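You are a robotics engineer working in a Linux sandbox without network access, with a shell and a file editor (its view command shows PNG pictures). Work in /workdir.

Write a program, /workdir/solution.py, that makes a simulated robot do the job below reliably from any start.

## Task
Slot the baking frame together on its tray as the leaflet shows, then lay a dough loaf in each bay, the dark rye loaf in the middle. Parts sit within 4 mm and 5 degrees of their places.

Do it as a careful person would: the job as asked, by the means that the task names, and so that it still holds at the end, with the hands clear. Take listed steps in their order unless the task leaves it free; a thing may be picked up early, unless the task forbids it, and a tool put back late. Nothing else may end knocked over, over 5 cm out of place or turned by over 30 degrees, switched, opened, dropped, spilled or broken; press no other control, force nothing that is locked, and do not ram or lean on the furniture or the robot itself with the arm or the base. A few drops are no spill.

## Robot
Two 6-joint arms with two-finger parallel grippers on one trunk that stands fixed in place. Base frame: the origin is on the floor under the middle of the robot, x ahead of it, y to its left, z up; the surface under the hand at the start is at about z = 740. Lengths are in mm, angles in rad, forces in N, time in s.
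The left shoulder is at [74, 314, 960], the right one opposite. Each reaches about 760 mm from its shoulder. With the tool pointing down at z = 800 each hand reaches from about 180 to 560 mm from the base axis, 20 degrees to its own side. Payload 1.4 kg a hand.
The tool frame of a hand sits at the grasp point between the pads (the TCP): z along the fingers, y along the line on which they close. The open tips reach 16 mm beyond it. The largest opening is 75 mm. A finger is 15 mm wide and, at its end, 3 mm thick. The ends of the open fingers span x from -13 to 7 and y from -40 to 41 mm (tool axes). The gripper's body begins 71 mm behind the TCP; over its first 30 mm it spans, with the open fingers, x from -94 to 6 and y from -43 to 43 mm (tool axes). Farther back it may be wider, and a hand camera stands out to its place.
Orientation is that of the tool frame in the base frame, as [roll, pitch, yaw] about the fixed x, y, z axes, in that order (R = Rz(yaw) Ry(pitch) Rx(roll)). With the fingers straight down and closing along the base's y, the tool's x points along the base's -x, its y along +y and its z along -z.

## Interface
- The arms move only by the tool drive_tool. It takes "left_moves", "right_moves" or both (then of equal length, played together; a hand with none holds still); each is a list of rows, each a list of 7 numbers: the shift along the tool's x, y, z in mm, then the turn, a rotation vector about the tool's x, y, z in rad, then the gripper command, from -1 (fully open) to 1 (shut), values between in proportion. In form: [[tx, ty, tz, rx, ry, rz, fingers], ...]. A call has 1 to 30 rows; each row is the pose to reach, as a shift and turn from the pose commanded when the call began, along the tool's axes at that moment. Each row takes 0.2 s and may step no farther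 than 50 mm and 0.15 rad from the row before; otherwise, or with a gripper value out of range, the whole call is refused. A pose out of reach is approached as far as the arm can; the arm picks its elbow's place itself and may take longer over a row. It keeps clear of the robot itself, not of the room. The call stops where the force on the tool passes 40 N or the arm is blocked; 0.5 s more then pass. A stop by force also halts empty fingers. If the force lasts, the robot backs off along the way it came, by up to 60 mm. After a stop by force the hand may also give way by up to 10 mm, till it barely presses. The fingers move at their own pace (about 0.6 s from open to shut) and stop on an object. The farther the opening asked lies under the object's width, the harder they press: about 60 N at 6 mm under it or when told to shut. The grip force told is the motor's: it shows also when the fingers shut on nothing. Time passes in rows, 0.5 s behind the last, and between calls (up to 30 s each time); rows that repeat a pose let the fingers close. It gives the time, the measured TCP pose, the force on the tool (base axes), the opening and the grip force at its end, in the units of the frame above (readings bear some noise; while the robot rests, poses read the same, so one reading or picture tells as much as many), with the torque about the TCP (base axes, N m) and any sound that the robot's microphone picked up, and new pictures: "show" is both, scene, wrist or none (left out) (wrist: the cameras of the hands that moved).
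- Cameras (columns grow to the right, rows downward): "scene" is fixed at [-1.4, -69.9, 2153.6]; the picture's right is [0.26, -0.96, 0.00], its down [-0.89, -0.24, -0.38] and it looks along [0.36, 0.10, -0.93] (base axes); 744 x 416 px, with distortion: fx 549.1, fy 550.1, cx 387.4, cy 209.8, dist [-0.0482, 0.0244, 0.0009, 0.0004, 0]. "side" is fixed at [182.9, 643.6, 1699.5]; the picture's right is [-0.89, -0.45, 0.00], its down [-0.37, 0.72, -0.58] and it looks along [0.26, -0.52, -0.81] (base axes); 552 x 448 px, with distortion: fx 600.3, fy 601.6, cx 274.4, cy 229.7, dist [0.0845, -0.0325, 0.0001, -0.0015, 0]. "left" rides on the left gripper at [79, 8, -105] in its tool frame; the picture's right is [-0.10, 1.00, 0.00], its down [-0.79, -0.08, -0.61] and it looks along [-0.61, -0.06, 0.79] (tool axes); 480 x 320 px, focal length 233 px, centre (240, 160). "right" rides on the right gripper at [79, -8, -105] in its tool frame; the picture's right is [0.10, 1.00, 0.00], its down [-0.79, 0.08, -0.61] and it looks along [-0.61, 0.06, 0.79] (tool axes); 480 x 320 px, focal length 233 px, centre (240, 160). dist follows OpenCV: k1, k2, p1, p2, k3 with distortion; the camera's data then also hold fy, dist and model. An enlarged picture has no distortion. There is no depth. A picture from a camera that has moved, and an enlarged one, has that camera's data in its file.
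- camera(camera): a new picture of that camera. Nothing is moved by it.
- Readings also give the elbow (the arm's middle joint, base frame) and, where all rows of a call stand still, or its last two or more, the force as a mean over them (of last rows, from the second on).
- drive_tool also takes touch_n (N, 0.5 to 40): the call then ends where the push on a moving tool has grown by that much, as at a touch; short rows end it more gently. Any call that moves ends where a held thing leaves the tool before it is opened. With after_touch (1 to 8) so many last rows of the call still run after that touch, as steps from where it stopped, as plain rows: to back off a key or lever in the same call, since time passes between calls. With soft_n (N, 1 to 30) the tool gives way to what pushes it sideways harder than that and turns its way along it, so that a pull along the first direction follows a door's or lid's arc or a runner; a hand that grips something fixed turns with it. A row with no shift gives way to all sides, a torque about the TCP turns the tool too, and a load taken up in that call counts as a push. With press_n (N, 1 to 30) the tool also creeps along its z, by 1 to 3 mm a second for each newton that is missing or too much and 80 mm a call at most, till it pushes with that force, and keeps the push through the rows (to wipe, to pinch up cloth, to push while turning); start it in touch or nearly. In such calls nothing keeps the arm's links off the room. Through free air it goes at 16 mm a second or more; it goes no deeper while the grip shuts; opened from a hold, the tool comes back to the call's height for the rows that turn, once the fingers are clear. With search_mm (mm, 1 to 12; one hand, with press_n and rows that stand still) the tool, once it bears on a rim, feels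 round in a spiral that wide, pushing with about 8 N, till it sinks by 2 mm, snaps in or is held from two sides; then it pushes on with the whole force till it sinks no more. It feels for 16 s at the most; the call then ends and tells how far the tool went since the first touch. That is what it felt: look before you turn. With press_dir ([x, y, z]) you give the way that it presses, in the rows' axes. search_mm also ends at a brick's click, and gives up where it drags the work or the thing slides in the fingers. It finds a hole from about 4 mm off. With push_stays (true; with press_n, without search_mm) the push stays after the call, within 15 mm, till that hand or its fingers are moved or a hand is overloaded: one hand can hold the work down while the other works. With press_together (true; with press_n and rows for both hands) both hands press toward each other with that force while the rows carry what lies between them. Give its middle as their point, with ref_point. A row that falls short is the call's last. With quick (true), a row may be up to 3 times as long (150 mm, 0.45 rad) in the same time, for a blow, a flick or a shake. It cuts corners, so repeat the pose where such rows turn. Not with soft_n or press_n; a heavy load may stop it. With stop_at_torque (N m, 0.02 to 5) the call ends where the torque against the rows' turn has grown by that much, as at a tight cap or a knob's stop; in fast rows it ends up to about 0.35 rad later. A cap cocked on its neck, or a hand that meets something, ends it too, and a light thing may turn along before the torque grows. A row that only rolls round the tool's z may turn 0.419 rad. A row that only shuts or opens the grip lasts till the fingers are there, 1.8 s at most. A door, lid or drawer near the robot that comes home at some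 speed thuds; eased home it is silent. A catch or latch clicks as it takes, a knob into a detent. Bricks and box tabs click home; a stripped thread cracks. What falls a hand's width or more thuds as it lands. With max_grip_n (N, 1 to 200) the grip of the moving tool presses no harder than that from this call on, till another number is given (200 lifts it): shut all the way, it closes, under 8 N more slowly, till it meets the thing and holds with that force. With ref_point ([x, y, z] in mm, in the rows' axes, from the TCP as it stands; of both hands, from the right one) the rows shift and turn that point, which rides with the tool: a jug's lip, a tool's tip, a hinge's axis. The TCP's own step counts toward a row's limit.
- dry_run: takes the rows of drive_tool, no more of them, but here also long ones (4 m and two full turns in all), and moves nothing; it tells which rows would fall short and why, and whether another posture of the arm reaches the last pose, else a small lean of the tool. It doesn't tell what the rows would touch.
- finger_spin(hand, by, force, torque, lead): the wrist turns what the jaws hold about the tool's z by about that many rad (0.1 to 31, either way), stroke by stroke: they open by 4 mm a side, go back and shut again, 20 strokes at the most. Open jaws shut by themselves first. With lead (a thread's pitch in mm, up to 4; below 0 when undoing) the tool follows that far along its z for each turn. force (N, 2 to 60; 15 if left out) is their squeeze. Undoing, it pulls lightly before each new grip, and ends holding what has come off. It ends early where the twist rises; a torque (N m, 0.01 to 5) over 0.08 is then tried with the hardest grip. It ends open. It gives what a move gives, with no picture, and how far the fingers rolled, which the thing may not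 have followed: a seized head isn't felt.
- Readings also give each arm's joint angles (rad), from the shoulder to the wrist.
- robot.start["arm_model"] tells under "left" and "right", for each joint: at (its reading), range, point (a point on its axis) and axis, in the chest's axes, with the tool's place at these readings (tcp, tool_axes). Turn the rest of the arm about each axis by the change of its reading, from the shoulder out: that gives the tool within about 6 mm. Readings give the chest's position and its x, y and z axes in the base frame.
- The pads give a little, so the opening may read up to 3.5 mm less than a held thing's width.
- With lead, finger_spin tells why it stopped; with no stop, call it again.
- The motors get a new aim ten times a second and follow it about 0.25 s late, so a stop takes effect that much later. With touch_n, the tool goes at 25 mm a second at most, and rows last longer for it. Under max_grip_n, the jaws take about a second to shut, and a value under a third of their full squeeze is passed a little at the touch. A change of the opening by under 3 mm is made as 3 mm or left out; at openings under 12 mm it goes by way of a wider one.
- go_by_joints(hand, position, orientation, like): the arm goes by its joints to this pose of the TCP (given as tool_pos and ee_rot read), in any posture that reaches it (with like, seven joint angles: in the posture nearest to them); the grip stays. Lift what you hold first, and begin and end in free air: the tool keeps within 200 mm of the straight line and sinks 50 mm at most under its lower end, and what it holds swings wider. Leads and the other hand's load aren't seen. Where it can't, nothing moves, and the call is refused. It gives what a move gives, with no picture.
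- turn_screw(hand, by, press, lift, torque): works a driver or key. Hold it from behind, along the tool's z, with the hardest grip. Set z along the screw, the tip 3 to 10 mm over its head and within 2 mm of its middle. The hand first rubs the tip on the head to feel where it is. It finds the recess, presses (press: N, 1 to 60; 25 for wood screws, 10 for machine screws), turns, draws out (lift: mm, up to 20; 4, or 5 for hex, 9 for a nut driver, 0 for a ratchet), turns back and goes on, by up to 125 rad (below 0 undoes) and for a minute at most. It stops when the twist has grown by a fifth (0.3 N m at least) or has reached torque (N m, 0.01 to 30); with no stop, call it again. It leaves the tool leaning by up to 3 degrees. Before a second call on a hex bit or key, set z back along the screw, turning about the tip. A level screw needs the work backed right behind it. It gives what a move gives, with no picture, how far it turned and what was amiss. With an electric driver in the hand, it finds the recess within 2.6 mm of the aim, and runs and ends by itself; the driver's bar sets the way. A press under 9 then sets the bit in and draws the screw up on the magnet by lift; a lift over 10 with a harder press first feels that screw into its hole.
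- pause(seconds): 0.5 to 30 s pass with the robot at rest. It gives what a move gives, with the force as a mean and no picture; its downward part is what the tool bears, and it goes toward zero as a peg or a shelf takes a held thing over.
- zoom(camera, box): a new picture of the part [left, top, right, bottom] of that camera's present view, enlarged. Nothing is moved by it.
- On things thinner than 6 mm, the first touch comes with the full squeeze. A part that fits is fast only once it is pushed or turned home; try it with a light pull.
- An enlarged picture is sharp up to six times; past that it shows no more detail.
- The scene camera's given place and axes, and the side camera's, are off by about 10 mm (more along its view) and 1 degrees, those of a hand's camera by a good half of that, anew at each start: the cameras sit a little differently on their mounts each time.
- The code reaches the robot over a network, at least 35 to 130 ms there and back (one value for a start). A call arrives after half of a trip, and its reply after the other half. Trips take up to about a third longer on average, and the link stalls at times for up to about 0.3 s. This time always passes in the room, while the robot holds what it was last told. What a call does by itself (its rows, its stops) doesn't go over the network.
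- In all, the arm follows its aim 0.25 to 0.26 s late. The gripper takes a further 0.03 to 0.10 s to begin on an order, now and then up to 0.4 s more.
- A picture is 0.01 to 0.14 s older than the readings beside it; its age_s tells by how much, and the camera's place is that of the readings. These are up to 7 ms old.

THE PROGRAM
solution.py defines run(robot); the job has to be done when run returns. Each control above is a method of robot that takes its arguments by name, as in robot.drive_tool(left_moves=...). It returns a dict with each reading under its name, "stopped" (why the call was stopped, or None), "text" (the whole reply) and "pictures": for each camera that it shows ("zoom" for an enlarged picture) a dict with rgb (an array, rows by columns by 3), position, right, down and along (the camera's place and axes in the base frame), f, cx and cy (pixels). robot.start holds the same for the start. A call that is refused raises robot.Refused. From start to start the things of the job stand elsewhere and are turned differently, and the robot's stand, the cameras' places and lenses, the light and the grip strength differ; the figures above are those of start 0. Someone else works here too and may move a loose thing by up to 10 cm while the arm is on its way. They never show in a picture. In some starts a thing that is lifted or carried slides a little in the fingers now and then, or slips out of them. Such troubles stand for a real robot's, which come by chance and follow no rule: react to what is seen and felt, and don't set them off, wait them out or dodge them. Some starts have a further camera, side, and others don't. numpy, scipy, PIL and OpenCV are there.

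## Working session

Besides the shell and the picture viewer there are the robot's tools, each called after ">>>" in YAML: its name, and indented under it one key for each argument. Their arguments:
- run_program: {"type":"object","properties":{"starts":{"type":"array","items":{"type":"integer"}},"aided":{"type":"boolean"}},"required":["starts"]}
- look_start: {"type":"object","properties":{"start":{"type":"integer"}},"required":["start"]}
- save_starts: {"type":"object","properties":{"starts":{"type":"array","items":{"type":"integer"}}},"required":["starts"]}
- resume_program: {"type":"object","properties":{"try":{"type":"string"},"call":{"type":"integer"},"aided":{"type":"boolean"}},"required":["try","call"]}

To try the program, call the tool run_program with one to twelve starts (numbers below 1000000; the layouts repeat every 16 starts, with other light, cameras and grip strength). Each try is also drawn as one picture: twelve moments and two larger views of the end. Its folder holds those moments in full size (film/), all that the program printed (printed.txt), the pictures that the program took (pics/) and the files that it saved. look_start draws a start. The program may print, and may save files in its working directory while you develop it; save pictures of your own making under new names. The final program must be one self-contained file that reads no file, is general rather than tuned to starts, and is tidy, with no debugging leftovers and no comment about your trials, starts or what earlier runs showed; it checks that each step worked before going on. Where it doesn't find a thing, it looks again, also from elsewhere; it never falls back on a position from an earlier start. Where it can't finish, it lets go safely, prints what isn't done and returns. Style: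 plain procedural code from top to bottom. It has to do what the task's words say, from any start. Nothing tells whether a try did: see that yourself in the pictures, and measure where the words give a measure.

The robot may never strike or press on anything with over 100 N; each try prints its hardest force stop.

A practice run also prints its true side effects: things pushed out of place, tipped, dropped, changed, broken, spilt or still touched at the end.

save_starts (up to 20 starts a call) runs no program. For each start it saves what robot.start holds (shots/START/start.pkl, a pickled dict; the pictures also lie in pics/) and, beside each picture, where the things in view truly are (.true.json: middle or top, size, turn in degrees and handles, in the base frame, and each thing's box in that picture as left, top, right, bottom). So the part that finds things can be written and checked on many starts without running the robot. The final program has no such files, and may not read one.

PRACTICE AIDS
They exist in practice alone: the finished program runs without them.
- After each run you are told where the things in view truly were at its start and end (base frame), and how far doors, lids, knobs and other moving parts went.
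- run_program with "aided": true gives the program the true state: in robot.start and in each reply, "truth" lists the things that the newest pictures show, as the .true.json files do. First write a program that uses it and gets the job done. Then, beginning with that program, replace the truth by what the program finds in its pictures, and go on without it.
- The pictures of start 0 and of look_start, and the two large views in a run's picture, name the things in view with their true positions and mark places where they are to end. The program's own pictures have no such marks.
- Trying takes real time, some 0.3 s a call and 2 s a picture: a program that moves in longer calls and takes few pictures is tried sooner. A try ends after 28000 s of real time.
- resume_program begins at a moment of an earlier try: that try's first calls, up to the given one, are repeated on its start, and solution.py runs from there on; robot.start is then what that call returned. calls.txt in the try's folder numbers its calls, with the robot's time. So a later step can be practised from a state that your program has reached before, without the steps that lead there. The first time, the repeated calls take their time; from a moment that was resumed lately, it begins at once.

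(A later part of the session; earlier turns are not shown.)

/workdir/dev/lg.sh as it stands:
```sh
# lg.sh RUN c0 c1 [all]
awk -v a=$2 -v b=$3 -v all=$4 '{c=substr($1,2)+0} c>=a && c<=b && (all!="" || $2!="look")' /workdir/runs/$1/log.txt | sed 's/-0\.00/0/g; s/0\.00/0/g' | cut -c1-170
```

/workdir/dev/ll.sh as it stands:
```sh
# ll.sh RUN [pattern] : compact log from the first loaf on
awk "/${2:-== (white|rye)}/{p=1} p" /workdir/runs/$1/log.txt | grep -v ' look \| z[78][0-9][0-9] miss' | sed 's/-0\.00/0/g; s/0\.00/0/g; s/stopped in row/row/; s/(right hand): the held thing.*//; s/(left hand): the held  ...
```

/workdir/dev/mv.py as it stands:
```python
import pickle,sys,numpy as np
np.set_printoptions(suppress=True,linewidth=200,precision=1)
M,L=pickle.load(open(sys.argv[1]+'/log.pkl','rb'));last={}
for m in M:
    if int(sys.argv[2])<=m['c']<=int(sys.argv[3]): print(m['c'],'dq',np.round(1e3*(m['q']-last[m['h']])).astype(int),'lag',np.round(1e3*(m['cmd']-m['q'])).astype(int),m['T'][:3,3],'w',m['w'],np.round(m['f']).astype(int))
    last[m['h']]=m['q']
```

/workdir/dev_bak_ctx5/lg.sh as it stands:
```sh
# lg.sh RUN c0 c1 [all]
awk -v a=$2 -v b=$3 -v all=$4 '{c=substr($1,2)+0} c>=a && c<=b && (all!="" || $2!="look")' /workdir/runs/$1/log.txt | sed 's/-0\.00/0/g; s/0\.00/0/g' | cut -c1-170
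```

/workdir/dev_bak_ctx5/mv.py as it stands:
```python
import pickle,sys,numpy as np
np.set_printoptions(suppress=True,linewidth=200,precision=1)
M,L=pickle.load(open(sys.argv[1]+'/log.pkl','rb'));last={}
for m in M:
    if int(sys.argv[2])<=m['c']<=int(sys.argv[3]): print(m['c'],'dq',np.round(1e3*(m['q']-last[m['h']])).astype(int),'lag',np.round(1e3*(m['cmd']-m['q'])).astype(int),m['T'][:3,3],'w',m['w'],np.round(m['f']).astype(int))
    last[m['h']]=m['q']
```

```bash
cd /workdir && cat dev/p6*.py
```

```text
# ---------------------------------------------------------------- choosing a grip

BOARD_BITE = 15.0
LOAF_TIPS = 9.0  # height of the fingertips on a loaf
LOAF_FALL = 15.0  # the fingers stop short in a bay, and the loaf sinks this much at most
FINGER_WAIST = (6, 0, -17)  # up to here the fingers, open round a loaf, fit into a bay
HALF_TURN = upright(0, 0, 0, np.pi)


def gripper_points(width):
    """Points on the edges of the fingers, the palm and the camera, in the tool's axes."""
    blocks = np.vstack([gripper_blocks(width)[:9], [HAND_CAMERA]])
    edges = np.vstack([blocks[:, :4] * (1 - t) + blocks[:, 4:] * t for t in (0, 0.5, 1)]).reshape(-1, 3)
    return np.vstack([edges, np.linspace(blocks[8, 1], blocks[8, 3], 7)])


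def board_grip(offset, tilt, lean):
    """The tool in a board's axes before and after the fingers shut; they swing the board into their own plane."""
    height = HEIGHT - BOARD_BITE
    return dict(take=tool_pose(-offset, 0, height * np.cos(lean) + 7 * abs(np.sin(lean)), 0, tilt, lean),
                held=tool_pose(-offset, 0, height, 0, tilt), opening=THICK / np.cos(lean) + 31 * abs(np.tan(lean)) + 14)


def loaf_grip(offset, tilt, lean):
    """The tool in a loaf's axes, with the fingertips just under its belly."""
    height = LOAF_TIPS + 16 * np.cos(tilt) * np.cos(lean) + max(0, 30 * abs(np.sin(lean)) - LOAF_TIPS)
    pose = tool_pose(-offset - 12 * np.sin(tilt), (LOAF_SIZE[2] / 2 - height) * np.tan(lean), height, 0, tilt, lean)
    return dict(take=pose, held=pose, opening=60.0 if lean or tilt < -0.5 else 70.0)


def width_share(along):
    """How wide a loaf is that far from its middle, as a share of its width there."""
    return max(0.1, 1 - (abs(along) / 46.5) ** 2.5) ** 0.4


def end_grip(offset, tilt, lean):
    """The tool near an end of a loaf, and where it is on the loaf once that has swung over in the fingers."""
    swung = loaf_grip(-offset, tilt - np.sign(offset) * 35 * DEG, 0)
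    return dict(loaf_grip(offset, tilt, lean), held=swung["held"], opening=width_share(offset) * LOAF_SIZE[1] + 6)


def flat_grip(offset, tilt, lean):
    """The tool over the middle of a fallen board, with a fingertip on either of its long edges."""
    height = 16 * np.cos(tilt) + 7 * abs(np.sin(tilt)) - THICK / 2
    pose = tool_pose(-offset - 12 * np.sin(tilt), 0, height, 0, tilt, lean)
    return dict(take=pose, held=pose, opening=68.0)


def grip_table(make_grip, offsets, scale, tilts, leans):
    """The ways to take a thing, from either end, and what speaks against each. The first offset is the best."""
    grips = []
    for offset, tilt, lean in itertools.product(offsets, np.array(tilts) * DEG, np.array(leans) * DEG):
        grip = make_grip(offset, tilt, lean)
        grip["points"] = gripper_points(grip["opening"])
        grip["cost"] = ((offset - offsets[0]) / scale) ** 2 + (tilt / 0.35) ** 2 + abs(lean) / 0.07 + 8 * (abs(lean) > 0.7)
        grips += [grip, dict(grip, take=HALF_TURN @ grip["take"], held=HALF_TURN @ grip["held"])]
    return {key: np.array([grip[key] for grip in grips]) for key in grips[0]}


TILTS, LEANS = (0, 8, 16, 24, 32, 39, 45, -8, -16, -24, -32, -39), range(-42, 43, 6)
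GRIPS = {"long": grip_table(board_grip, (0, 20, -20, 70, 105), 35, TILTS, LEANS),
         "cross": grip_table(board_grip, (20, 5, -15, -35, 40), 35, TILTS, LEANS),
         **dict.fromkeys(LOAVES, grip_table(loaf_grip, (3, -2), 3, TILTS, LEANS))}
END_GRIPS = grip_table(end_grip, (20, -20, 31, -31), 99, TILTS, LEANS)
FLAT_GRIPS = {"long": grip_table(flat_grip, (-20, 20, -70, 70, 105), 60, TILTS, (0, -6, 6)),
              "cross": grip_table(flat_grip, (-36, 42, -20, 20), 60, TILTS, (0, -6, 6))}


def pick(grips, which):
    return {key: values[which] for key, values in grips.items()}


def stance(thing):
    """The pose in which a thing is taken. How far a loaf has rolled shows too little to go by it."""
    T = thing["T"]
    if not is_loaf(thing):
        return T
    return frame(middle(thing), turn(UP * yaw_of(T)) @ turn((0, -np.arcsin(T[2, 0]), 0))) @ frame(-UP * LOAF_SIZE[2] / 2)


def pose_costs(world, arm, thing, poses, points, least_room=0.07, lift=30):
    """What speaks against each tool pose: little room for the joints, there or that much higher, and things near."""
    read = inverse(stand(arm)) @ poses
    room = np.minimum(solve_angles(arm, read)[1], solve_angles(arm, raised(read, lift))[1] + 0.02)
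    costs = np.where(room > least_room, 4 * ramp(room, 0.25, 0.07) ** 2, np.inf)
    which = np.flatnonzero(room > least_room)
    poses, points = poses[which], np.broadcast_to(points, (len(poses),) + points.shape[-2:])[which]
    cloud = points @ poses[:, :3, :3].swapaxes(1, 2) + poses[:, None, :3, 3]
    back = poses[:, None, :3, 2] / poses[:, None, 2:3, 2]
    gaps = [cloud[..., 2] - floor_at(world, cloud) + 7 * (points[..., 2] > 10)]
    gaps += [np.linalg.norm((cloud + 30 * back - foot(arm))[..., :2], axis=-1) - 75]
    gaps += [distance_to(t, cloud) for t in others_than(world, thing)
             if t["kind"] != "tray" and distance_to(t, poses[:, :3, 3]).min(initial=999) < 160]
    gap = np.min(gaps, (0, 2), initial=99)
    costs[which] += np.where(gap > -3, 3 * (np.maximum(0, 7 - gap) / 5) ** 2, np.inf)
    gap = np.min([distance_to(beam(arm), cloud + height * back) for height in (0, 25, 50)], (0, 2), initial=99)
    costs[which] += np.where(gap > 11, 25 * ramp(gap, 25, 11), np.inf)
    return costs


def swing_cost(thing, start, goal):
    return (np.linalg.norm(step_between(start, goal)[3:]) * thing["shape"]["size"][0] / 250) ** 2


def grips_for(thing, snug):
    """A snug goal leaves the fingers just their own room, so the tool may not lean there, nor tilt far."""
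    grips = GRIPS[thing["kind"]]
    return pick(grips, (abs(grips["take"][:, 2, :2]) < (np.sin(25 * DEG), 0.01)).all(1)) if snug else grips


def ways_to_take(world, thing, start, grips):
    """For each hand, the best grips by which it can take the thing at start. Those like one that failed cost more."""
    poses, ways = start @ grips["take"], []
    for arm in world["arms"]:
        costs = grips["cost"] + pose_costs(world, arm, thing, poses, grips["points"])
        for pose in arm["failed"]:
            costs += 7 * np.exp(-np.sum(((poses - pose) / (0.35, 0.35, 0.35, 40)) ** 2, (1, 2)))
        which = np.argsort(costs)[:min(120, np.isfinite(costs).sum())]
        if len(which):
            ways.append((arm, dict(pick(grips, which), cost=costs[which])))
    return ways


def plan_move(world, thing, start, goal, snug=False, ways=None):
    """The cheapest way for one hand to take the thing at start and put it at goal; its cost is infinite without one."""
    release = gripper_points(20 if snug else thing["shape"]["size"][1] + 12)
    best = dict(cost=np.inf)
    for arm, grips in ways_to_take(world, thing, start, grips_for(thing, snug)) if ways is None else ways:
        for end in (np.eye(4), HALF_TURN):
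            costs = pose_costs(world, arm, thing, raised(goal, 3) @ end @ grips["held"], release, lift=62)
            costs += grips["cost"] + swing_cost(thing, start, goal @ end)
            if goal[2, 3] > FRAME_TOP - 5:
                costs += np.where(abs(grips["held"][:, 2, 1]) < 0.01, 12, np.inf)
            if costs.min() < best["cost"]:
                best = dict(pick(grips, costs.argmin()), arm=arm, thing=thing, end=end, cost=costs.min())
    return best


def plan_direct(world, things, goal, snug):
    return min((plan_move(world, thing, stance(thing), goal, snug) for thing in things), key=lambda p: p["cost"])


def free_spots(world, thing, run_out=6):
    """Poses at which the thing can be set down on the table or the plank, within the ground that is known to bear."""
    length, width, _ = thing["shape"]["size"]
    footprint = box(np.linspace(-1, 1, 15) * (length / 2 + run_out), np.linspace(-1, 1, 5) * (width / 2 + 10), (8,))
    spots = np.array([upright(x, y, 0, yaw) for x, y in GRID[::12, ::12].reshape(-1, 2) for yaw in np.arange(8) * np.pi / 8])
    points = footprint @ spots[:, :3, :3].swapaxes(1, 2) + spots[:, None, :3, 3]
    floors = floor_at(world, points)
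    spots[:, 2, 3] = floors.max(1)
    points[..., 2] += floors
    free = (world["ground"].find_simplex(points[..., :2]) >= 0) & (floors == floors[:, :1])
    for other in others_than(world, thing):
        free &= distance_to(other, points) > 6
    return list(np.random.default_rng(0).permutation(spots[free.all(1)])[:400])


def crossings(world):
    """Poses at which a loaf can rest for a moment on the frame, where two of its boards cross."""
    return [place_on_tray(world, "long", 0.93 * y) @ upright(0.97 * x, 0, HEIGHT, yaw)
            for y in SLOTS["cross"] for x in SLOTS["long"] for yaw in np.arange(4) * np.pi / 4]


def plan_detour(world, things, goal, snug, further=1):
    """A move of one of the things to a spot from which it can go on to the goal with a new grip or the other hand."""
    spots = free_spots(world, things[0]) + (crossings(world) if snug else [])
    plain = grips_for(things[0], True)
    onward = [plan_move(world, things[0], spot, goal, snug, ways_to_take(world, things[0], spot, plain))["cost"]
              for spot in spots]
    best = dict(cost=np.inf)
    for thing in things:
        ways = ways_to_take(world, thing, stance(thing), grips_for(thing, False))
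        least = min([grips["cost"][0] for _, grips in ways], default=np.inf)
        for k in np.argsort(onward):
            if least + onward[k] < best["cost"] - 1:
                plan = plan_move(world, thing, stance(thing), spots[k], ways=ways)
                plan["cost"] += onward[k] + np.linalg.norm((spots[k] - thing["T"])[:3, 3]) / 150
                best = min(best, dict(plan, spot=spots[k]), key=lambda p: p["cost"])
    if best["cost"] == np.inf and further and min(onward, default=np.inf) < np.inf:
        return plan_detour(world, things, spots[np.argmin(onward)], False, further - 1)
    return best


def plan_turn(world, loaf):
    """How a hand can take a loaf by one end, and on which free strip it can lay it down the other way up."""
    grips = dict(END_GRIPS, cost=END_GRIPS["cost"] + END_GRIPS["opening"].max() - END_GRIPS["opening"])
    ways = ways_to_take(world, loaf, stance(loaf), grips)
    best = dict(cost=np.inf)
    for spot in free_spots(world, loaf, 35):
        plan = plan_move(world, loaf, stance(loaf), spot, ways=ways)
        plan["cost"] += np.linalg.norm(spot[:3, 3] - middle(loaf)) / 80
        best = min(best, dict(plan, spot=spot), key=lambda p: p["cost"])
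    return best


def takeover_costs(world, taker, board, poses, givers, least_room):
    """What speaks against each plain grip on a board in the air: by the giver's pose on it, by its pose, by grip."""
    grips = grips_for(board, True)
    clouds = grips["points"] @ grips["take"][:, :3, :3].swapaxes(1, 2) + grips["take"][:, None, :3, 3]
    gaps = np.array([KDTree(apply(T, gripper_points(HEIGHT + 10))).query(clouds)[0].min(1) for T in givers])
    costs = [pose_costs(world, taker, board, T @ grips["take"], grips["points"], least_room, 70) for T in poses]
    return np.where(gaps > 25, 8 * ramp(gaps, 50, 25), np.inf)[:, None] + costs + grips["cost"]


def plan_handover(world, board):
    """How one hand can take a fallen board and hold it up aslant, so that the other can take it by its upper edge."""
    face = -np.sign(board["T"][2, 1])
    lying = frame(UP * HEIGHT / 2, turn((face * np.pi / 2, 0, 0)))
    flat = FLAT_GRIPS[board["kind"]]
    flat = dict(flat, take=lying @ flat["take"], held=lying @ flat["held"])
    aslant = np.array([upright(x, y, work_top(world) + 60, yaw) @ frame(R=turn((-face * np.pi / 4, 0, 0)))
                       for x, y, yaw in box((340, 400, 460), (0, -90, 90), np.arange(16) * np.pi / 8)])
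    best = dict(cost=np.inf)
    for giver, grips in ways_to_take(world, board, board["T"], flat):
        taker, grips = next(arm for arm in world["arms"] if arm is not giver), pick(grips, slice(20))
        poses = aslant[aslant[:, 1, 2] * SIDE[taker["hand"]] > 0.4]
        costs = np.sort(takeover_costs(world, taker, board, poses, grips["held"], 0.15))[..., :3].mean(2)
        for row, held, points, cost in zip(costs, grips["held"], grips["points"], grips["cost"]):
            row += cost + pose_costs(world, giver, board, poses @ held, points, 0.12, 70)
        if costs.min() < best["cost"]:
            how, where = np.unravel_index(costs.argmin(), costs.shape)
            best = dict(pick(grips, how), arm=giver, taker=taker, thing=board, pose=poses[where], cost=costs.min())
    return best
```

```bash
cd /workdir && sh dev/ll.sh 029_start10 "==" 260 | head -70
```

```text
c33   long -63.5 R0(u-0 t8); gm 2.0;
c45   TRAY SHIFTED; stray tray 27/141 -> 238/238 [7.6 -9.1 0 | 0 0 3.2]; in hand [0.2 -0.2 3.9 | 0.1 -0.5 0.4] w11.7; left at [0.5 0.6 0 | 0 0 0.1];
c68   long 63.5 R4(u20 t24 l-6); gm 1.9; in hand [-4.4 -0.4 1.6 | 0 3 0.4] w11.5; left at [0.8 0 0 | 0 0 -0.0];
c101   cross -132 R3(u20 t32); SEARCH; examined cross 366/394 (387.9 247.8 740.0) yaw 178 tilt 0.3 -0.3; examined cross 404/409 (431.9 187.5 740.2) yaw 179.1 tilt 0.3 -0.4;
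c132   cross -132 L5(u20 t32); gm 0.7; in hand [-0.6 0 -1.5 | -0 -0.7 -0.0] w11.5; dipped [-1.7 -0 -0 | 0 -0.3 0.1]; seated [-0 0.8 0.5 | 0.5 0 -0.1]; left at [-0.5 0.6 -0 | 0 0 -0.0];
c194   cross -44 L0(u20 t8); gm 1.0; in hand [0 -0.1 -0.1 | 0 0.4 0.0] w11.5; dipped [0.2 -1.5 3.2 | 0.2 0.2 0.4]; seated [0.1 -0.4 -0.2 | -0 0 0.0]; left at [-0.2 0.3 -0 | 0 0 -0.1];
c241   cross 44 L0(u20 t-0); gm 1.6; in hand [-0.8 -0 2.2 | -0 0 -0.1] w11.5; dipped [-0.1 -1 1.6 | -0.5 -0.7 -0.1]; seated [-0.1 -0.1 0.2 | -0.3 -0.2 0.2]; left at [-0.4 -0.1 0 | 0 0 0.1];
c278   cross 132 L0(u20 t-0); gm 1.4; in hand [1.2 0.1 0 | 0.1 -0.2 -0.0] w11.5; dipped [-1.3 1.3 -1.2 | 0.8 0.8 -0.3]; seated [-0.3 -0.1 0.4 | 0.2 0.2 0]; left at [0.2 0.1 -0 | 0 0 0.1];
c315   FLIP R1(u-20 t-0); gm 0.6; examined white 145/145 (456.9 -347 759.7) yaw 19.8 tilt 1.3 6.9; hover 6.8;
c355   BAD R3(u6 t16); gm 1.8; in hand [-0.8 -0.2 -0.1 | 0 1.7 0.7] w44.6; left at [-0.5 0.4 9.3 | 1.7 2.3 -1.8];
c388   turn over L5(u22 t8) (330 220 740.0) yaw 22.5; gm 10.0; examined white 123/126 (374.3 66.6 752.9) yaw -0 tilt 0.8 -10.7; hover 8.1;
c421   turn over R6(u-18 t8) (420 220 740.0) yaw 22.5; gm 5.6; examined white 189/192 (402.2 223.1 747.5) yaw 20.6 tilt 1.3 4.9; hover 6.7;
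c464   turn over L1(u-20 t-0) (420 220 740.0) yaw 22.5; gm 1.0; STOPPED row 8 (left hand): the force on the tool passed its limit at 61; examined white 187/190 (446.8 220.1 747.3) yaw 21.1 tilt 1.6 2.7; hover 6.3;
c498   turn over L2(u-22 t-8) (450 220 740.0) yaw 0; gm 3.2; lost white 0.2 25/81; found white 1 0.8 (427 225.3 746.3) yaw -0.1 tilt 1.5 -0.5; examined white 188/191 (427.1 225.8 747.3) yaw -0.2 tilt 1.1 3.8; hover 6.6;
c539   turn over L1(u-18 t8) (420 220 740.0) yaw 0; gm 1.1; SHORT row 14 (row 14: the arm would meet the robot's body; short by 4 mm and 0 rad); lost white 0 7/81; found white 0.9 0.8 (405.8 219.3 745.8) yaw 174.7 tilt 1.9 -1.5; examined white 189/189 (406.2 2
c577   white 88 R0(u5 t8); gm 1.5; in hand [-2.1 0 0.7 | 0 1.2 -0.0] w46.0; left at [1.3 -0.4 0 | 0 0 -0.3];
c621   rye 0 R0(u3 t-0); gm 1.3;
c633   LET FALL; DROPPED width 0.0; SEARCH; found rye 0.8 0.6 (376.4 -106.5 744.0) yaw -0.6; examined rye 104/107 (380.1 -109.9 743.9) yaw 2.5 tilt -1 0.5; hover -0.7;
c652   turn over R13(u-20 t-0 l6) (450 -230 740.0) yaw 0; examined rye 105/108 (379.6 -109.8 744.9) yaw 2 tilt -3.7 0.1; hover -1.4;
c671   turn over R15(u20 t-0 l-24) (540 -110 740.0) yaw 90; gm 53.8; examined rye 103/108 (380.1 -109.6 745.4) yaw 2 tilt -2.4 0.1; hover -0.1;
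c701   turn over R16(u20 t-0 l12) (540 -110 740.0) yaw 90; gm 50.6; examined rye 100/105 (379.8 -110.2 743.8) yaw 2.1 tilt -2.2 0.2; hover -1.6;
c732   turn over L18(u20 t-0 l-24) (300 250 740.0) yaw 67.5; examined rye 101/105 (381.4 -116.5 743.8) yaw 3.2 tilt -1.4 -0.1; hover -1.1;
c766   turn over R17(u-18 t8 l-6) (450 -230 740.0) yaw 0; gm 14.9; examined rye 103/107 (381.2 -116.4 744.0) yaw 3.2 tilt -1.5 -0.1; hover -0.9;
c791   drag X[-2 2.7 -0 | -0 -0 0.2]; before l(-2.4 -1.9 0.3) l(-2.8 -1.3 0.2) c(-2 2.7 0.3) c(-1.2 2.6 0.2) c(-1.6 2.1 0.2) c(-1.1 1.8 0.1) w(-0.4 -0.5 0.3) r(inf inf inf) w(inf inf inf); inspect l(-2.5 -2.7 0.4) l(-3.2 -2.3 0.4) c(-3.3 3.5 0.4) c(-2.2 3.1 0.
c808   drag X[-3.3 3.5 -0 | -0 -0 0.3]; before l(-2.7 -2.7 0.4) l(-3.3 -2.3 0.4) c(-3.2 3.2 0.4) c(-2.2 3 0.3) c(-2.1 2.7 0.4) c(-1.1 2.6 0.2) w(-0.9 -0 0.0) r(inf inf inf) w(inf inf inf); inspect l(-2.5 -1.8 0.4) l(-3.1 -1.5 0.3) c(-2.4 3.5 0.4) c(-1.3 3 0.3)
c824   drag X[-2.4 3.5 0 | -0 -0 0.3]; before l(-2.7 -1.9 0.3) l(-3.2 -1.4 0.3) c(-2.2 3.2 0.4) c(-1.3 3 0.3) c(-1.4 2.6 0.3) c(-0.4 2.6 0.2) w(-0.1 -0 -0.2) r(inf inf inf) w(inf inf inf); inspect l(-2.6 -1.5 0.3) l(-3.1 -1.2 0.3) c(-1.9 3.5 0.3) c(-1.1 3 0.2)
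c840   drag X[-1.9 3.5 0 | -0 -0 0.2]; before l(-2.8 -1.6 0.3) l(-3.1 -1.2 0.3) c(-1.8 3.2 0.3) c(-1.1 3 0.2) c(-1.2 2.6 0.3) c(-0.3 2.6 0.2) w(0.1 -0 -0.3) r(inf inf inf) w(inf inf inf); inspect l(-2.6 -1.4 0.3) l(-3.1 -1.2 0.3) c(-1.8 3.4 0.3) c(-1 3 0.2) c(
c856   turn over L17(u22 t8 l-6) (300 250 740.0) yaw 67.5; gm 13.5; examined rye 101/105 (381.4 -116.8 743.2) yaw 3.5 tilt -0.4 -0.3; hover -1.0;
c885   turn over R20(u34 t16 l-12) (540 -110 740.0) yaw 90; gm 12.5; examined rye 103/107 (381.5 -116.6 743.5) yaw 3.2 tilt -0.9 -0.2; hover -1.0;
c911   turn over R20(u18 t-8 l-12) (540 -110 740.0) yaw 90; gm 21.6; examined rye 103/107 (381.1 -116.7 743.5) yaw 3.1 tilt -1 -0.2; hover -1.1;
c937   turn over L22(u25 t24 l-12) (300 250 740.0) yaw 67.5; gm 22.8; examined cross 301/343 (372.9 107.3 743.9) yaw 2.7 tilt -0.1 0.0; examined cross 236/243 (383 -69.6 744.5) yaw 2.4 tilt -0.2 -1.4; examined cross 284/310 (378 19.3 744.0) yaw -177.2 tilt 0.1
c1011   turn over R19(u-25 t-24 l6) (450 -230 740.0) yaw 0; examined rye 103/106 (381.4 -116.1 745.1) yaw 2.9 tilt -3.3 0.4; hover -0.9;
c1030   turn over R20(u-20 t-0 l-24) (450 -230 740.0) yaw 0; gm 52.9; examined rye 101/107 (381.4 -116.3 745.3) yaw 2.8 tilt -3.9 0.3; hover -1.1;
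c1062   turn over L20(u-20 t-0 l-24) (300 250 740.0) yaw 67.5; gm 31.6; examined rye 101/107 (381.3 -117.6 745.1) yaw 2 tilt -3.4 0.2; hover -0.9;
c1095   turn over R24(u36 t24) (540 -110 740.0) yaw 90; gm 10.5; examined rye 105/108 (383.2 -116.1 742.8) yaw 0.6 tilt -0.9 -0.3; hover -1.7;
c1128   turn over R20(u18 t-8 l18) (540 -110 740.0) yaw 90; gm 54.1; examined rye 98/107 (382.7 -115.3 744.2) yaw 0.1 tilt -2.8 0.3; hover -1.5;
c1158   turn over R24(u-17 t16 l-24) (420 -380 752.0) yaw 22.5; gm 56.7; examined rye 101/108 (384.5 -115.4 743.4) yaw 0.9 tilt 1.8 -0.2; hover -1.7;
c1188   turn over R25(u-22 t-8 l12) (450 -230 740.0) yaw 0; gm 52.1; examined rye 103/107 (383.2 -115.6 744.0) yaw 0.8 tilt -2.3 -0.1; hover -1.4;
c1219   turn over L24(u36 t24) (300 250 740.0) yaw 67.5; gm 9.6; examined rye 96/108 (384.4 -115.5 743.4) yaw 2 tilt -0.6 -0.2; hover -0.9;
c1256   turn over R24(u23 t16 l12) (540 -110 740.0) yaw 90; examined rye 101/108 (384.5 -115.5 743.1) yaw 2.1 tilt 0.1 -0.2; hover -0.9;
c1275   turn over L27(u18 t-8 l-24) (300 250 740.0) yaw 67.5; examined rye 104/108 (384.1 -115.5 743.3) yaw 1.5 tilt -0.6 -0.3; hover -1.1;
c1301   turn over R26(u-17 t16 l12) (420 -380 752.0) yaw 22.5; examined rye 102/105 (384.2 -115.5 742.9) yaw 1.6 tilt -0.2 -0.2; hover -1.2;
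c1320   turn over L27(u-18 t8 l-18) (300 250 740.0) yaw 90; examined rye 102/107 (383.9 -115.6 743.5) yaw 1.5 tilt -1 -0.8; hover -1.1;
c1345   turn over R27(u25 t24 l-12) (450 -230 740.0) yaw 0; gm 19.5; examined cross 236/254 (384.5 -67.8 743.3) yaw 1.9 tilt 0.2 -0.7; examined rye 103/106 (384.5 -115.8 743.1) yaw 2.4 tilt -0.7 0.0; hover -1.3;
c1384   turn over R28(u31 t-0 l-6) (540 -110 740.0) yaw 90; gm 6.8; STOPPED row 14; DROPPED width 11.5; found rye 0.7 0.6 (401.5 -106.8 744.0) yaw 34.2; examined rye 97/98 (400.2 -106.9 751.3) yaw 30.9 tilt -0.8 0.7; hover 6.8;
c1415   turn over R11(u18 t-8) (540 -110 740.0) yaw 90; gm 16.9; examined rye 98/99 (400.9 -106.6 752.0) yaw 31.2 tilt -0.7 -1.0; hover 7.6;
c1439   turn over R14(u23 t16 l-12) (540 -110 740.0) yaw 90; gm 14.6; examined rye 98/100 (401 -106.8 752.1) yaw 31.6 tilt -1 -0.4; hover 7.5;
c1465   turn over L17(u20 t-0 l-6) (300 250 740.0) yaw 67.5; gm 15.8; examined rye 96/98 (400.9 -107.7 752.4) yaw 31.8 tilt -1.4 -0.9; hover 7.5;
c1498   turn over L17(u-18 t8 l6) (300 250 740.0) yaw 90; gm 12.0; examined rye 95/99 (401.4 -109.5 752.5) yaw 30.2 tilt -1.8 -4.7; hover 7.4; before l(-4.9 -7.6 0.7) l(-6.2 -7.1 0.6) c(-8.2 5.9 0.7) c(-7.9 5.2 0.6) c(-6.3 5 0.7) c(-5.5 5 0.6) w(-0.3 -0.7 0.1)
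```

```bash
cd /workdir && sh dev/ll.sh 029_start1 "== FLIP" 220 | head -14; echo; sh dev/ll.sh 029_start5 "== FLIP" 220 | head -16
```

```text
c687   FLIP R1(u-20 t-0); lost white 0.2 24/93; found white 1.2 0.8 (470.3 -417.6 746.3) yaw 58.2 tilt -1.1 1.2; examined white 213/215 (470.7 -416.2 749.9) yaw 59.5 tilt -1.7 3.7; hover -3.1;
c708   BAD X;
c708   white 88 R0(u3 t-0); gm 2.1; in hand [3.7 0.1 0.3 | -0 -3.1 0.3] w44.3; left at [0.5 0.2 0 | 0 0 0.2];
c744   rye 0 R0(u1 t-8); gm 1.4;
c758   LET FALL; DROPPED width 0.0; SEARCH; found rye 0.9 0.6 (294.3 -141 806.0) yaw 92.8 tilt 3.2 -1.6; examined rye 163/172 (272.3 -144.5 744.1) yaw 90.3 tilt 0.3 4.1; hover -0.1;
c779   turn over R15(u23 t16) (360 70 740.0) yaw 135.0; examined rye 172/178 (272.9 -144.8 743.7) yaw 90.4 tilt -0.8 1.5; hover -0.7;
c803   turn over L18(u36 t24) (330 70 740.0) yaw 90; gm 9.9; examined rye 172/177 (272.9 -145.4 743.5) yaw 90.6 tilt -2.1 1.2; hover -1.8;
c835   turn over L17(u23 t16 l-24) (330 100 740.0) yaw 90; examined rye 171/173 (273.1 -145 744.0) yaw 90.1 tilt -0.5 0.9; hover -0.3;
c856   turn over R18(u-22 t-8 l24) (390 40 740.0) yaw 22.5; gm 52.4; examined rye 167/177 (273.1 -145 744.0) yaw 90 tilt 0.1 0.7; hover -0.1;
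c892   turn over R19(u26 t32) (330 70 740.0) yaw 112.5; examined rye 167/177 (272.8 -145.2 743.5) yaw 90.3 tilt -0.4 1.3; hover -0.7;
c916   turn over L20(u33 t8) (360 40 740.0) yaw 22.5; gm 10.2; examined rye 172/181 (273.3 -144.9 744.6) yaw 89.8 tilt 0.8 1.0; hover 0.1;
c947   turn over R20(u31 t-0 l6) (420 70 740.0) yaw 157.5; gm 7.8; STOPPED row 13; DROPPED width 23.3; found rye 0.4 0.8 (268.2 -155.8 806.8) yaw 80.1 tilt -1.5 1.9; examined rye 130/218 (268.8 -163.1 798.6) yaw 79 tilt 
c997   rye 0 R1(u3 t-0); SEARCH;


c314   FLIP R3(u-18 t8); gm 0.9; lost white 0.3 32/81; found white 1.1 0.6 (565.1 -187.8 745.6) yaw 68 tilt 0.3 1.6; examined white 180/192 (561.2 -186.2 747.9) yaw 65.8 tilt -2 12.7; hover 6.3;
c355   BAD R2(u8 t24); gm 2.6; in hand [2.2 -0 0.2 | 0 -3.7 -0.9] w40.2; left at [0.2 0.1 6.6 | 5.4 0.8 -0.1];
c397   turn over L6(u-20 t-0) (420 190 740.0) yaw 0; gm 6.7; lost white 0.5 30/76; found white 1 0.8 (505.1 172.1 745.7) yaw 136.4 tilt 0.6 -4.4; examined long 438/467 (457.2 -16.6 744.0) yaw 95.2 tilt 0.1 0.3; examined 
c508   drag L0(u20 t-0)[21.1 -4 0 | 0 0 2.0]; gm 1.3; stray tray 27/124 -> 150/166 [3.9 8.2 0 | 0 0 2.2]; stray long 86/256 -> 222/239 [-5.9 -6.3 0 | 0 0 -3.4]; stray long 46/255 -> 236/248 [-1.7 -7.1 -0 | 0 0 -3.5]; str
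c573   drag L1(u20 t-8)[-8.2 1.5 0 | 0 0 -2.5]; gm 1.1; before l(-1.4 -0.3 0.1) l(-0.7 -0 0.0) c(-0.5 2.1 -0.3) c(-0.7 1.3 -0.4) c(-0.6 1.3 -0.3) c(0 0.4 -0.1) w(inf inf inf) r(inf inf inf) w(inf inf inf); inspect l(-0.8
c639   turn over L1(u-18 t8) (510 190 740.0) yaw 135.0; gm 2.1; lost white 0.1 9/76; found white 0.9 0.8 (482.5 207.5 745.4) yaw 137.5 tilt -0.1 1.7; examined white 161/209 (485 209.9 746.3) yaw 138.1 tilt -0.5 -16.8; ho
c678   turn over L2(u20 t-0) (510 250 740.0) yaw 90; gm 1.4; lost white 0.1 7/58; found white 0.9 0.6 (510.3 280.4 746.6) yaw 91.5 tilt -1.4 0.9; examined white 129/196 (511.5 281.1 747.9) yaw 96.5 tilt 0.8 7.6; hover 7.
c717   turn over L1(u20 t-0) (510 250 740.0) yaw 90; gm 1.7; lost white 0.1 8/59; found white 0.9 0.6 (510 277.8 746.2) yaw 90.8 tilt -0.6 0.2; examined white 127/196 (512.1 277.2 748.0) yaw 91.9 tilt 0.8 4.0; hover 7.5;
c755   turn over L1(u-20 t-0) (510 250 740.0) yaw 90; gm 1.6; lost white 0.5 21/54; found white 0.9 0.7 (519.9 275.1 746.1) yaw 80.8 tilt -1.6 -0.2; examined white 132/194 (518.8 279.6 738.0) yaw 83.7 tilt 0.1 8.8; hover
c793   white 88 R1(u6 t16); gm 1.7; in hand [1.5 -0 -8.9 | 0 -0.9 -0.2] w42.1; left at [2.1 0.1 0 | 0 0 1.1];
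c826   rye 0 R0(u3 t-0); gm 1.5;
c839   LET FALL; DROPPED width 0.0; SEARCH; found rye 0.9 0.7 (401.2 -109.7 744.0) yaw 10.0; examined rye 128/133 (402.5 -109.4 743.7) yaw 6.3 tilt 1.4 2.0; hover -1.1;
c858   turn over R15(u-18 t8 l18) (570 -140 740.0) yaw 67.5; gm 55.4; examined rye 128/134 (402.9 -109.7 743.6) yaw 6 tilt 0.7 -0.3; hover -0.8;
c888   turn over R17(u-20 t-0 l-12) (570 -140 740.0) yaw 67.5; gm 52.3; examined rye 125/133 (402.7 -109.3 743.6) yaw 6.2 tilt 1.6 1.0; hover -1.4;
c918   turn over L17(u20 t-0 l-18) (540 70 740.0) yaw 90; gm 31.1; examined rye 127/134 (403.9 -112.4 743.6) yaw 6.5 tilt 0.2 0.6; hover -0.5;
```

```bash
cd /workdir && sh dev/lg.sh 029_start10 464 498 | head -20; python dev/mv.py runs/029_start10 476 486
```

```text
c464 examined white 189/192 (402.2 223.1 747.5) yaw 20.69 tilt 1.3 4.9
c464 hover 6.7
c464 == turn over L1(u-20 t-0) (420.0 220.0 740.0) yaw 22.50 tilt 0.0 0.0
c472 grip miss 1.0
c479 STOPPED stopped in row 8 (left hand): the force on the tool passed its limit at 61 
c498 examined white 187/190 (446.8 220.1 747.3) yaw 21.10 tilt 1.6 2.7
c498 hover 6.3
c498 == turn over L2(u-22 t-8) (450.0 220.0 740.0) yaw 0 tilt 0.0 0.0
476 dq [  -9  163  221 -380    9    7] lag [ -3  11  13 -35  13   3] [486.4 247.2 823.4] w 43.0 [1 1 2]
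477 dq [-165  -94  365 -402  204  142] lag [ -24   61   35   93 -105   41] [441.4 220.1 805.1] w 43.5 [ 2  4 12]
478 dq [0 0 0 0 0 0] lag [ -23   61   35   93 -105   41] [441.5 220.  805.1] w 43.5 [ 3  4 12]
479 dq [ -25  143   43 -129  -14   31] lag [  2 -82  -8 222 -91  10] [424.1 214.3 757. ] w 43.0 [-2  0  2]
479 dq [0 0 0 0 0 0] lag [  2 -82  -8 222 -91  10] [424.1 214.3 757. ] w 43.0 [-2  0  2]
479 dq [ -4   6 -12   0   2   2] lag [-4 12 -8 12  9  8] [ 171.3 -543.4  971.2] w 57.7 [0 0 0]
480 dq [ 0 -1  0 -9 -9  0] lag [0 1 0 9 9 0] [425.7 212.1 757.8] w 57.0 [ 0 -1  1]
481 dq [ -94 -216   91  183   38   92] lag [ -7 -20   7  15  26   8] [385.5 197.7 793.3] w 57.0 [ 5 -2 -3]
482 dq [  10 -174  -64  238  -22  -12] lag [ -1 -17 -17  14  10   3] [384.4 197.5 842. ] w 57.0 [ 0 -1 -4]
483 dq [-1  0  0  0  0  0] lag [1 0 0 0 0 0] [384.2 197.1 841.8] w 57.0 [0 0 0]
484 dq [ 1555   -44  -624  1212  -520 -1133] lag [  8  14 -16   5 -11 -11] [170.1 540.  970.6] w 57.0 [-3 -6 -3]
```

```bash
cd /workdir && cat dev/exp_flip.py; grep -n "LOAF_TIPS =\|LOAF_SQUEEZE =" solution_025.py; cat dev/dbg.py
```

```text
# experiment: flip loaves and flip them back
def assemble(world):
    for kind in LOAVES:
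        t=of_kind(world,kind)[0];examine(world,t)
        p=plan_turn(world,t);SAY('== FLIP '+desc(p))
        if p['cost']==np.inf: continue
        turn_over(world,p)
        for _ in range(2):
            if any(l['overturned'] for l in of_kind(world,kind)): bring(world,kind,88.0*(kind=='white'))
1348:LOAF_TIPS = 12.0
1547:LOAF_SQUEEZE = 3.5
import pickle,sys,time
np.set_printoptions(suppress=True,linewidth=200,precision=2)
LAST={}
def DEBUG(views,matches): LAST['v']=views; LAST['m']=matches
def draw(view,matches=None,k=2):
    im=cv2.resize(np.clip(view['image'],0,255).astype(np.uint8)[:,:,::-1],None,fx=k,fy=k,interpolation=cv2.INTER_CUBIC).copy()
    for s,t,c in (matches if matches is not None else LAST['m']):
        if s['view'] is not view: continue
        p=(pixel_rates(s,[])[0]+.5)*k-.5
        for a,m,cc,o in zip(p,s['miss'],c,s['outline']):
            col=((0,255,0) if o else (255,255,0)) if cc>.2 and abs(m)<1.3 else ((0,0,255) if o else (255,0,255))
            cv2.circle(im,(int(round(a[0]*16)),int(round(a[1]*16))),12,col,-1,cv2.LINE_AA,4)
    return im
def sheet(ims,cols,path,w=None):
    if w: ims=[cv2.resize(i,(w,int(i.shape[0]*w/i.shape[1])),interpolation=cv2.INTER_AREA) for i in ims]
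    H=max(i.shape[0] for i in ims);W=max(i.shape[1] for i in ims);rows=(len(ims)+cols-1)//cols
    o=np.zeros((rows*H,cols*W,3),np.uint8)
    for k,i in enumerate(ims): o[k//cols*H:k//cols*H+i.shape[0],k%cols*W:k%cols*W+i.shape[1]]=i if i.ndim==3 else i[...,None]
    cv2.imwrite(path,o)
def fmt(T): return '(%.1f %.1f %.1f) yaw %.2f tilt %.1f %.1f'%(*T[:3,3],yaw_of(T)/DEG,T[2,0]/DEG,T[2,1]/DEG)
def fs(s): return '[%.1f %.1f %.1f | %.2f %.2f %.2f]'%(*s[:3],*(np.array(s[3:])/DEG))
CAND=[]
def desc(p):
    if p['cost']==np.inf: return 'X'
    T=p['take'];e=T[0,0]<0;T=T if e else HALF_TURN@T;a=Rotation.from_matrix(T[:3,:3]@TOOL_DOWN).as_euler('ZXY',degrees=True)
    return '%s%.0f(u%.0f t%.0f%s%s)'%(p['arm']['hand'][0].upper(),p['cost'],-T[0,3],-a[2],' l%.0f'%a[1] if abs(a[1])>1 else '',' s' if abs(a[0])>1 else '')

DEV=dict(n=0,calls=0,truth=None,t=0,log=None,moves=[],looks=[])
def SAY(t):
    if DEV['log']: DEV['log'].write('c%d %s\n'%(DEV['calls'],t));DEV['log'].flush()
def NOTE(arm,reply):
    DEV['moves'].append(dict(c=DEV['calls'],h=arm['hand'],cmd=arm['command'],q=arm['angles'],w=arm['width'],f=reply[arm['hand']+'_contact_force'],band=arm['band'],sag=arm['sag'],T=arm['tool']['T']))
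    for k in reply:
        if 'sound' in k and reply[k]: SAY('SOUND '+str(reply[k]))
def LOOKED(world,arm,views,moved):
    if not DEV['log'] or not views: return
    DEV['n']+=1;sheet([draw(v,k=1) for v in views],3,'l%03d.jpg'%DEV['calls'])
    t='  look '+' '.join('%d/%d'%(v['found'],v['shown']) for v in views)
    if arm: t+=' %s d%s'%(arm['hand'][0],fs(step_between(true_pose(arm,arm['angles']),arm['tool']['T'])))
    t+=''.join(' %s:%.2f'%(m['kind'][0],m['matched']) for m in moved)
    SAY(t)
    DEV['looks'].append(dict(c=DEV['calls'],truth=DEV['truth'],things=[(m['kind'],placed(m),m['parent'] is not None) for m in world['things']],cams=[placed(v['camera']) for v in views],gains=[v['camera'].get('gains',np.ones(3)) for v in views],screens=[np.array(v['screens'],np.float32) for v in views],tool=arm and arm['tool']['T']))
class Spy:
    def __init__(s,r): s.r=r;s.start=r.start;s.Refused=r.Refused
    def __getattr__(s,n):
        def f(**k):
            DEV['calls']+=1;r=getattr(s.r,n)(**k);DEV['t']=r.get('time_s',DEV['t'])
            if r.get('truth') and (n=='zoom' and k['camera']=='scene'): DEV['truth']=r['truth']
            return r
        return f
if 'run' in globals():
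    _run=run
    def run(robot):
        DEV['log']=open('log.txt','w');t=time.time()
        try: _run(Spy(robot))
        finally: pickle.dump((DEV['moves'],DEV['looks']),open('log.pkl','wb'));print('calls',DEV['calls'],'real %.0f'%(time.time()-t))

def SHOT(arm):
    p=apply(arm['tool']['T'],(0,0,20))+box((-110,110),(-110,110),(-60,60));vs=fixed_views(DEV['w'],p)+[hand_view(DEV['w'],arm)]
    sheet([draw(v,[],k=1) for v in vs],3,'s%03d.jpg'%DEV['calls'],400);SAY('shot w%.1f %s'%(arm['width'],fmt(arm['tool']['T'])));return True
```

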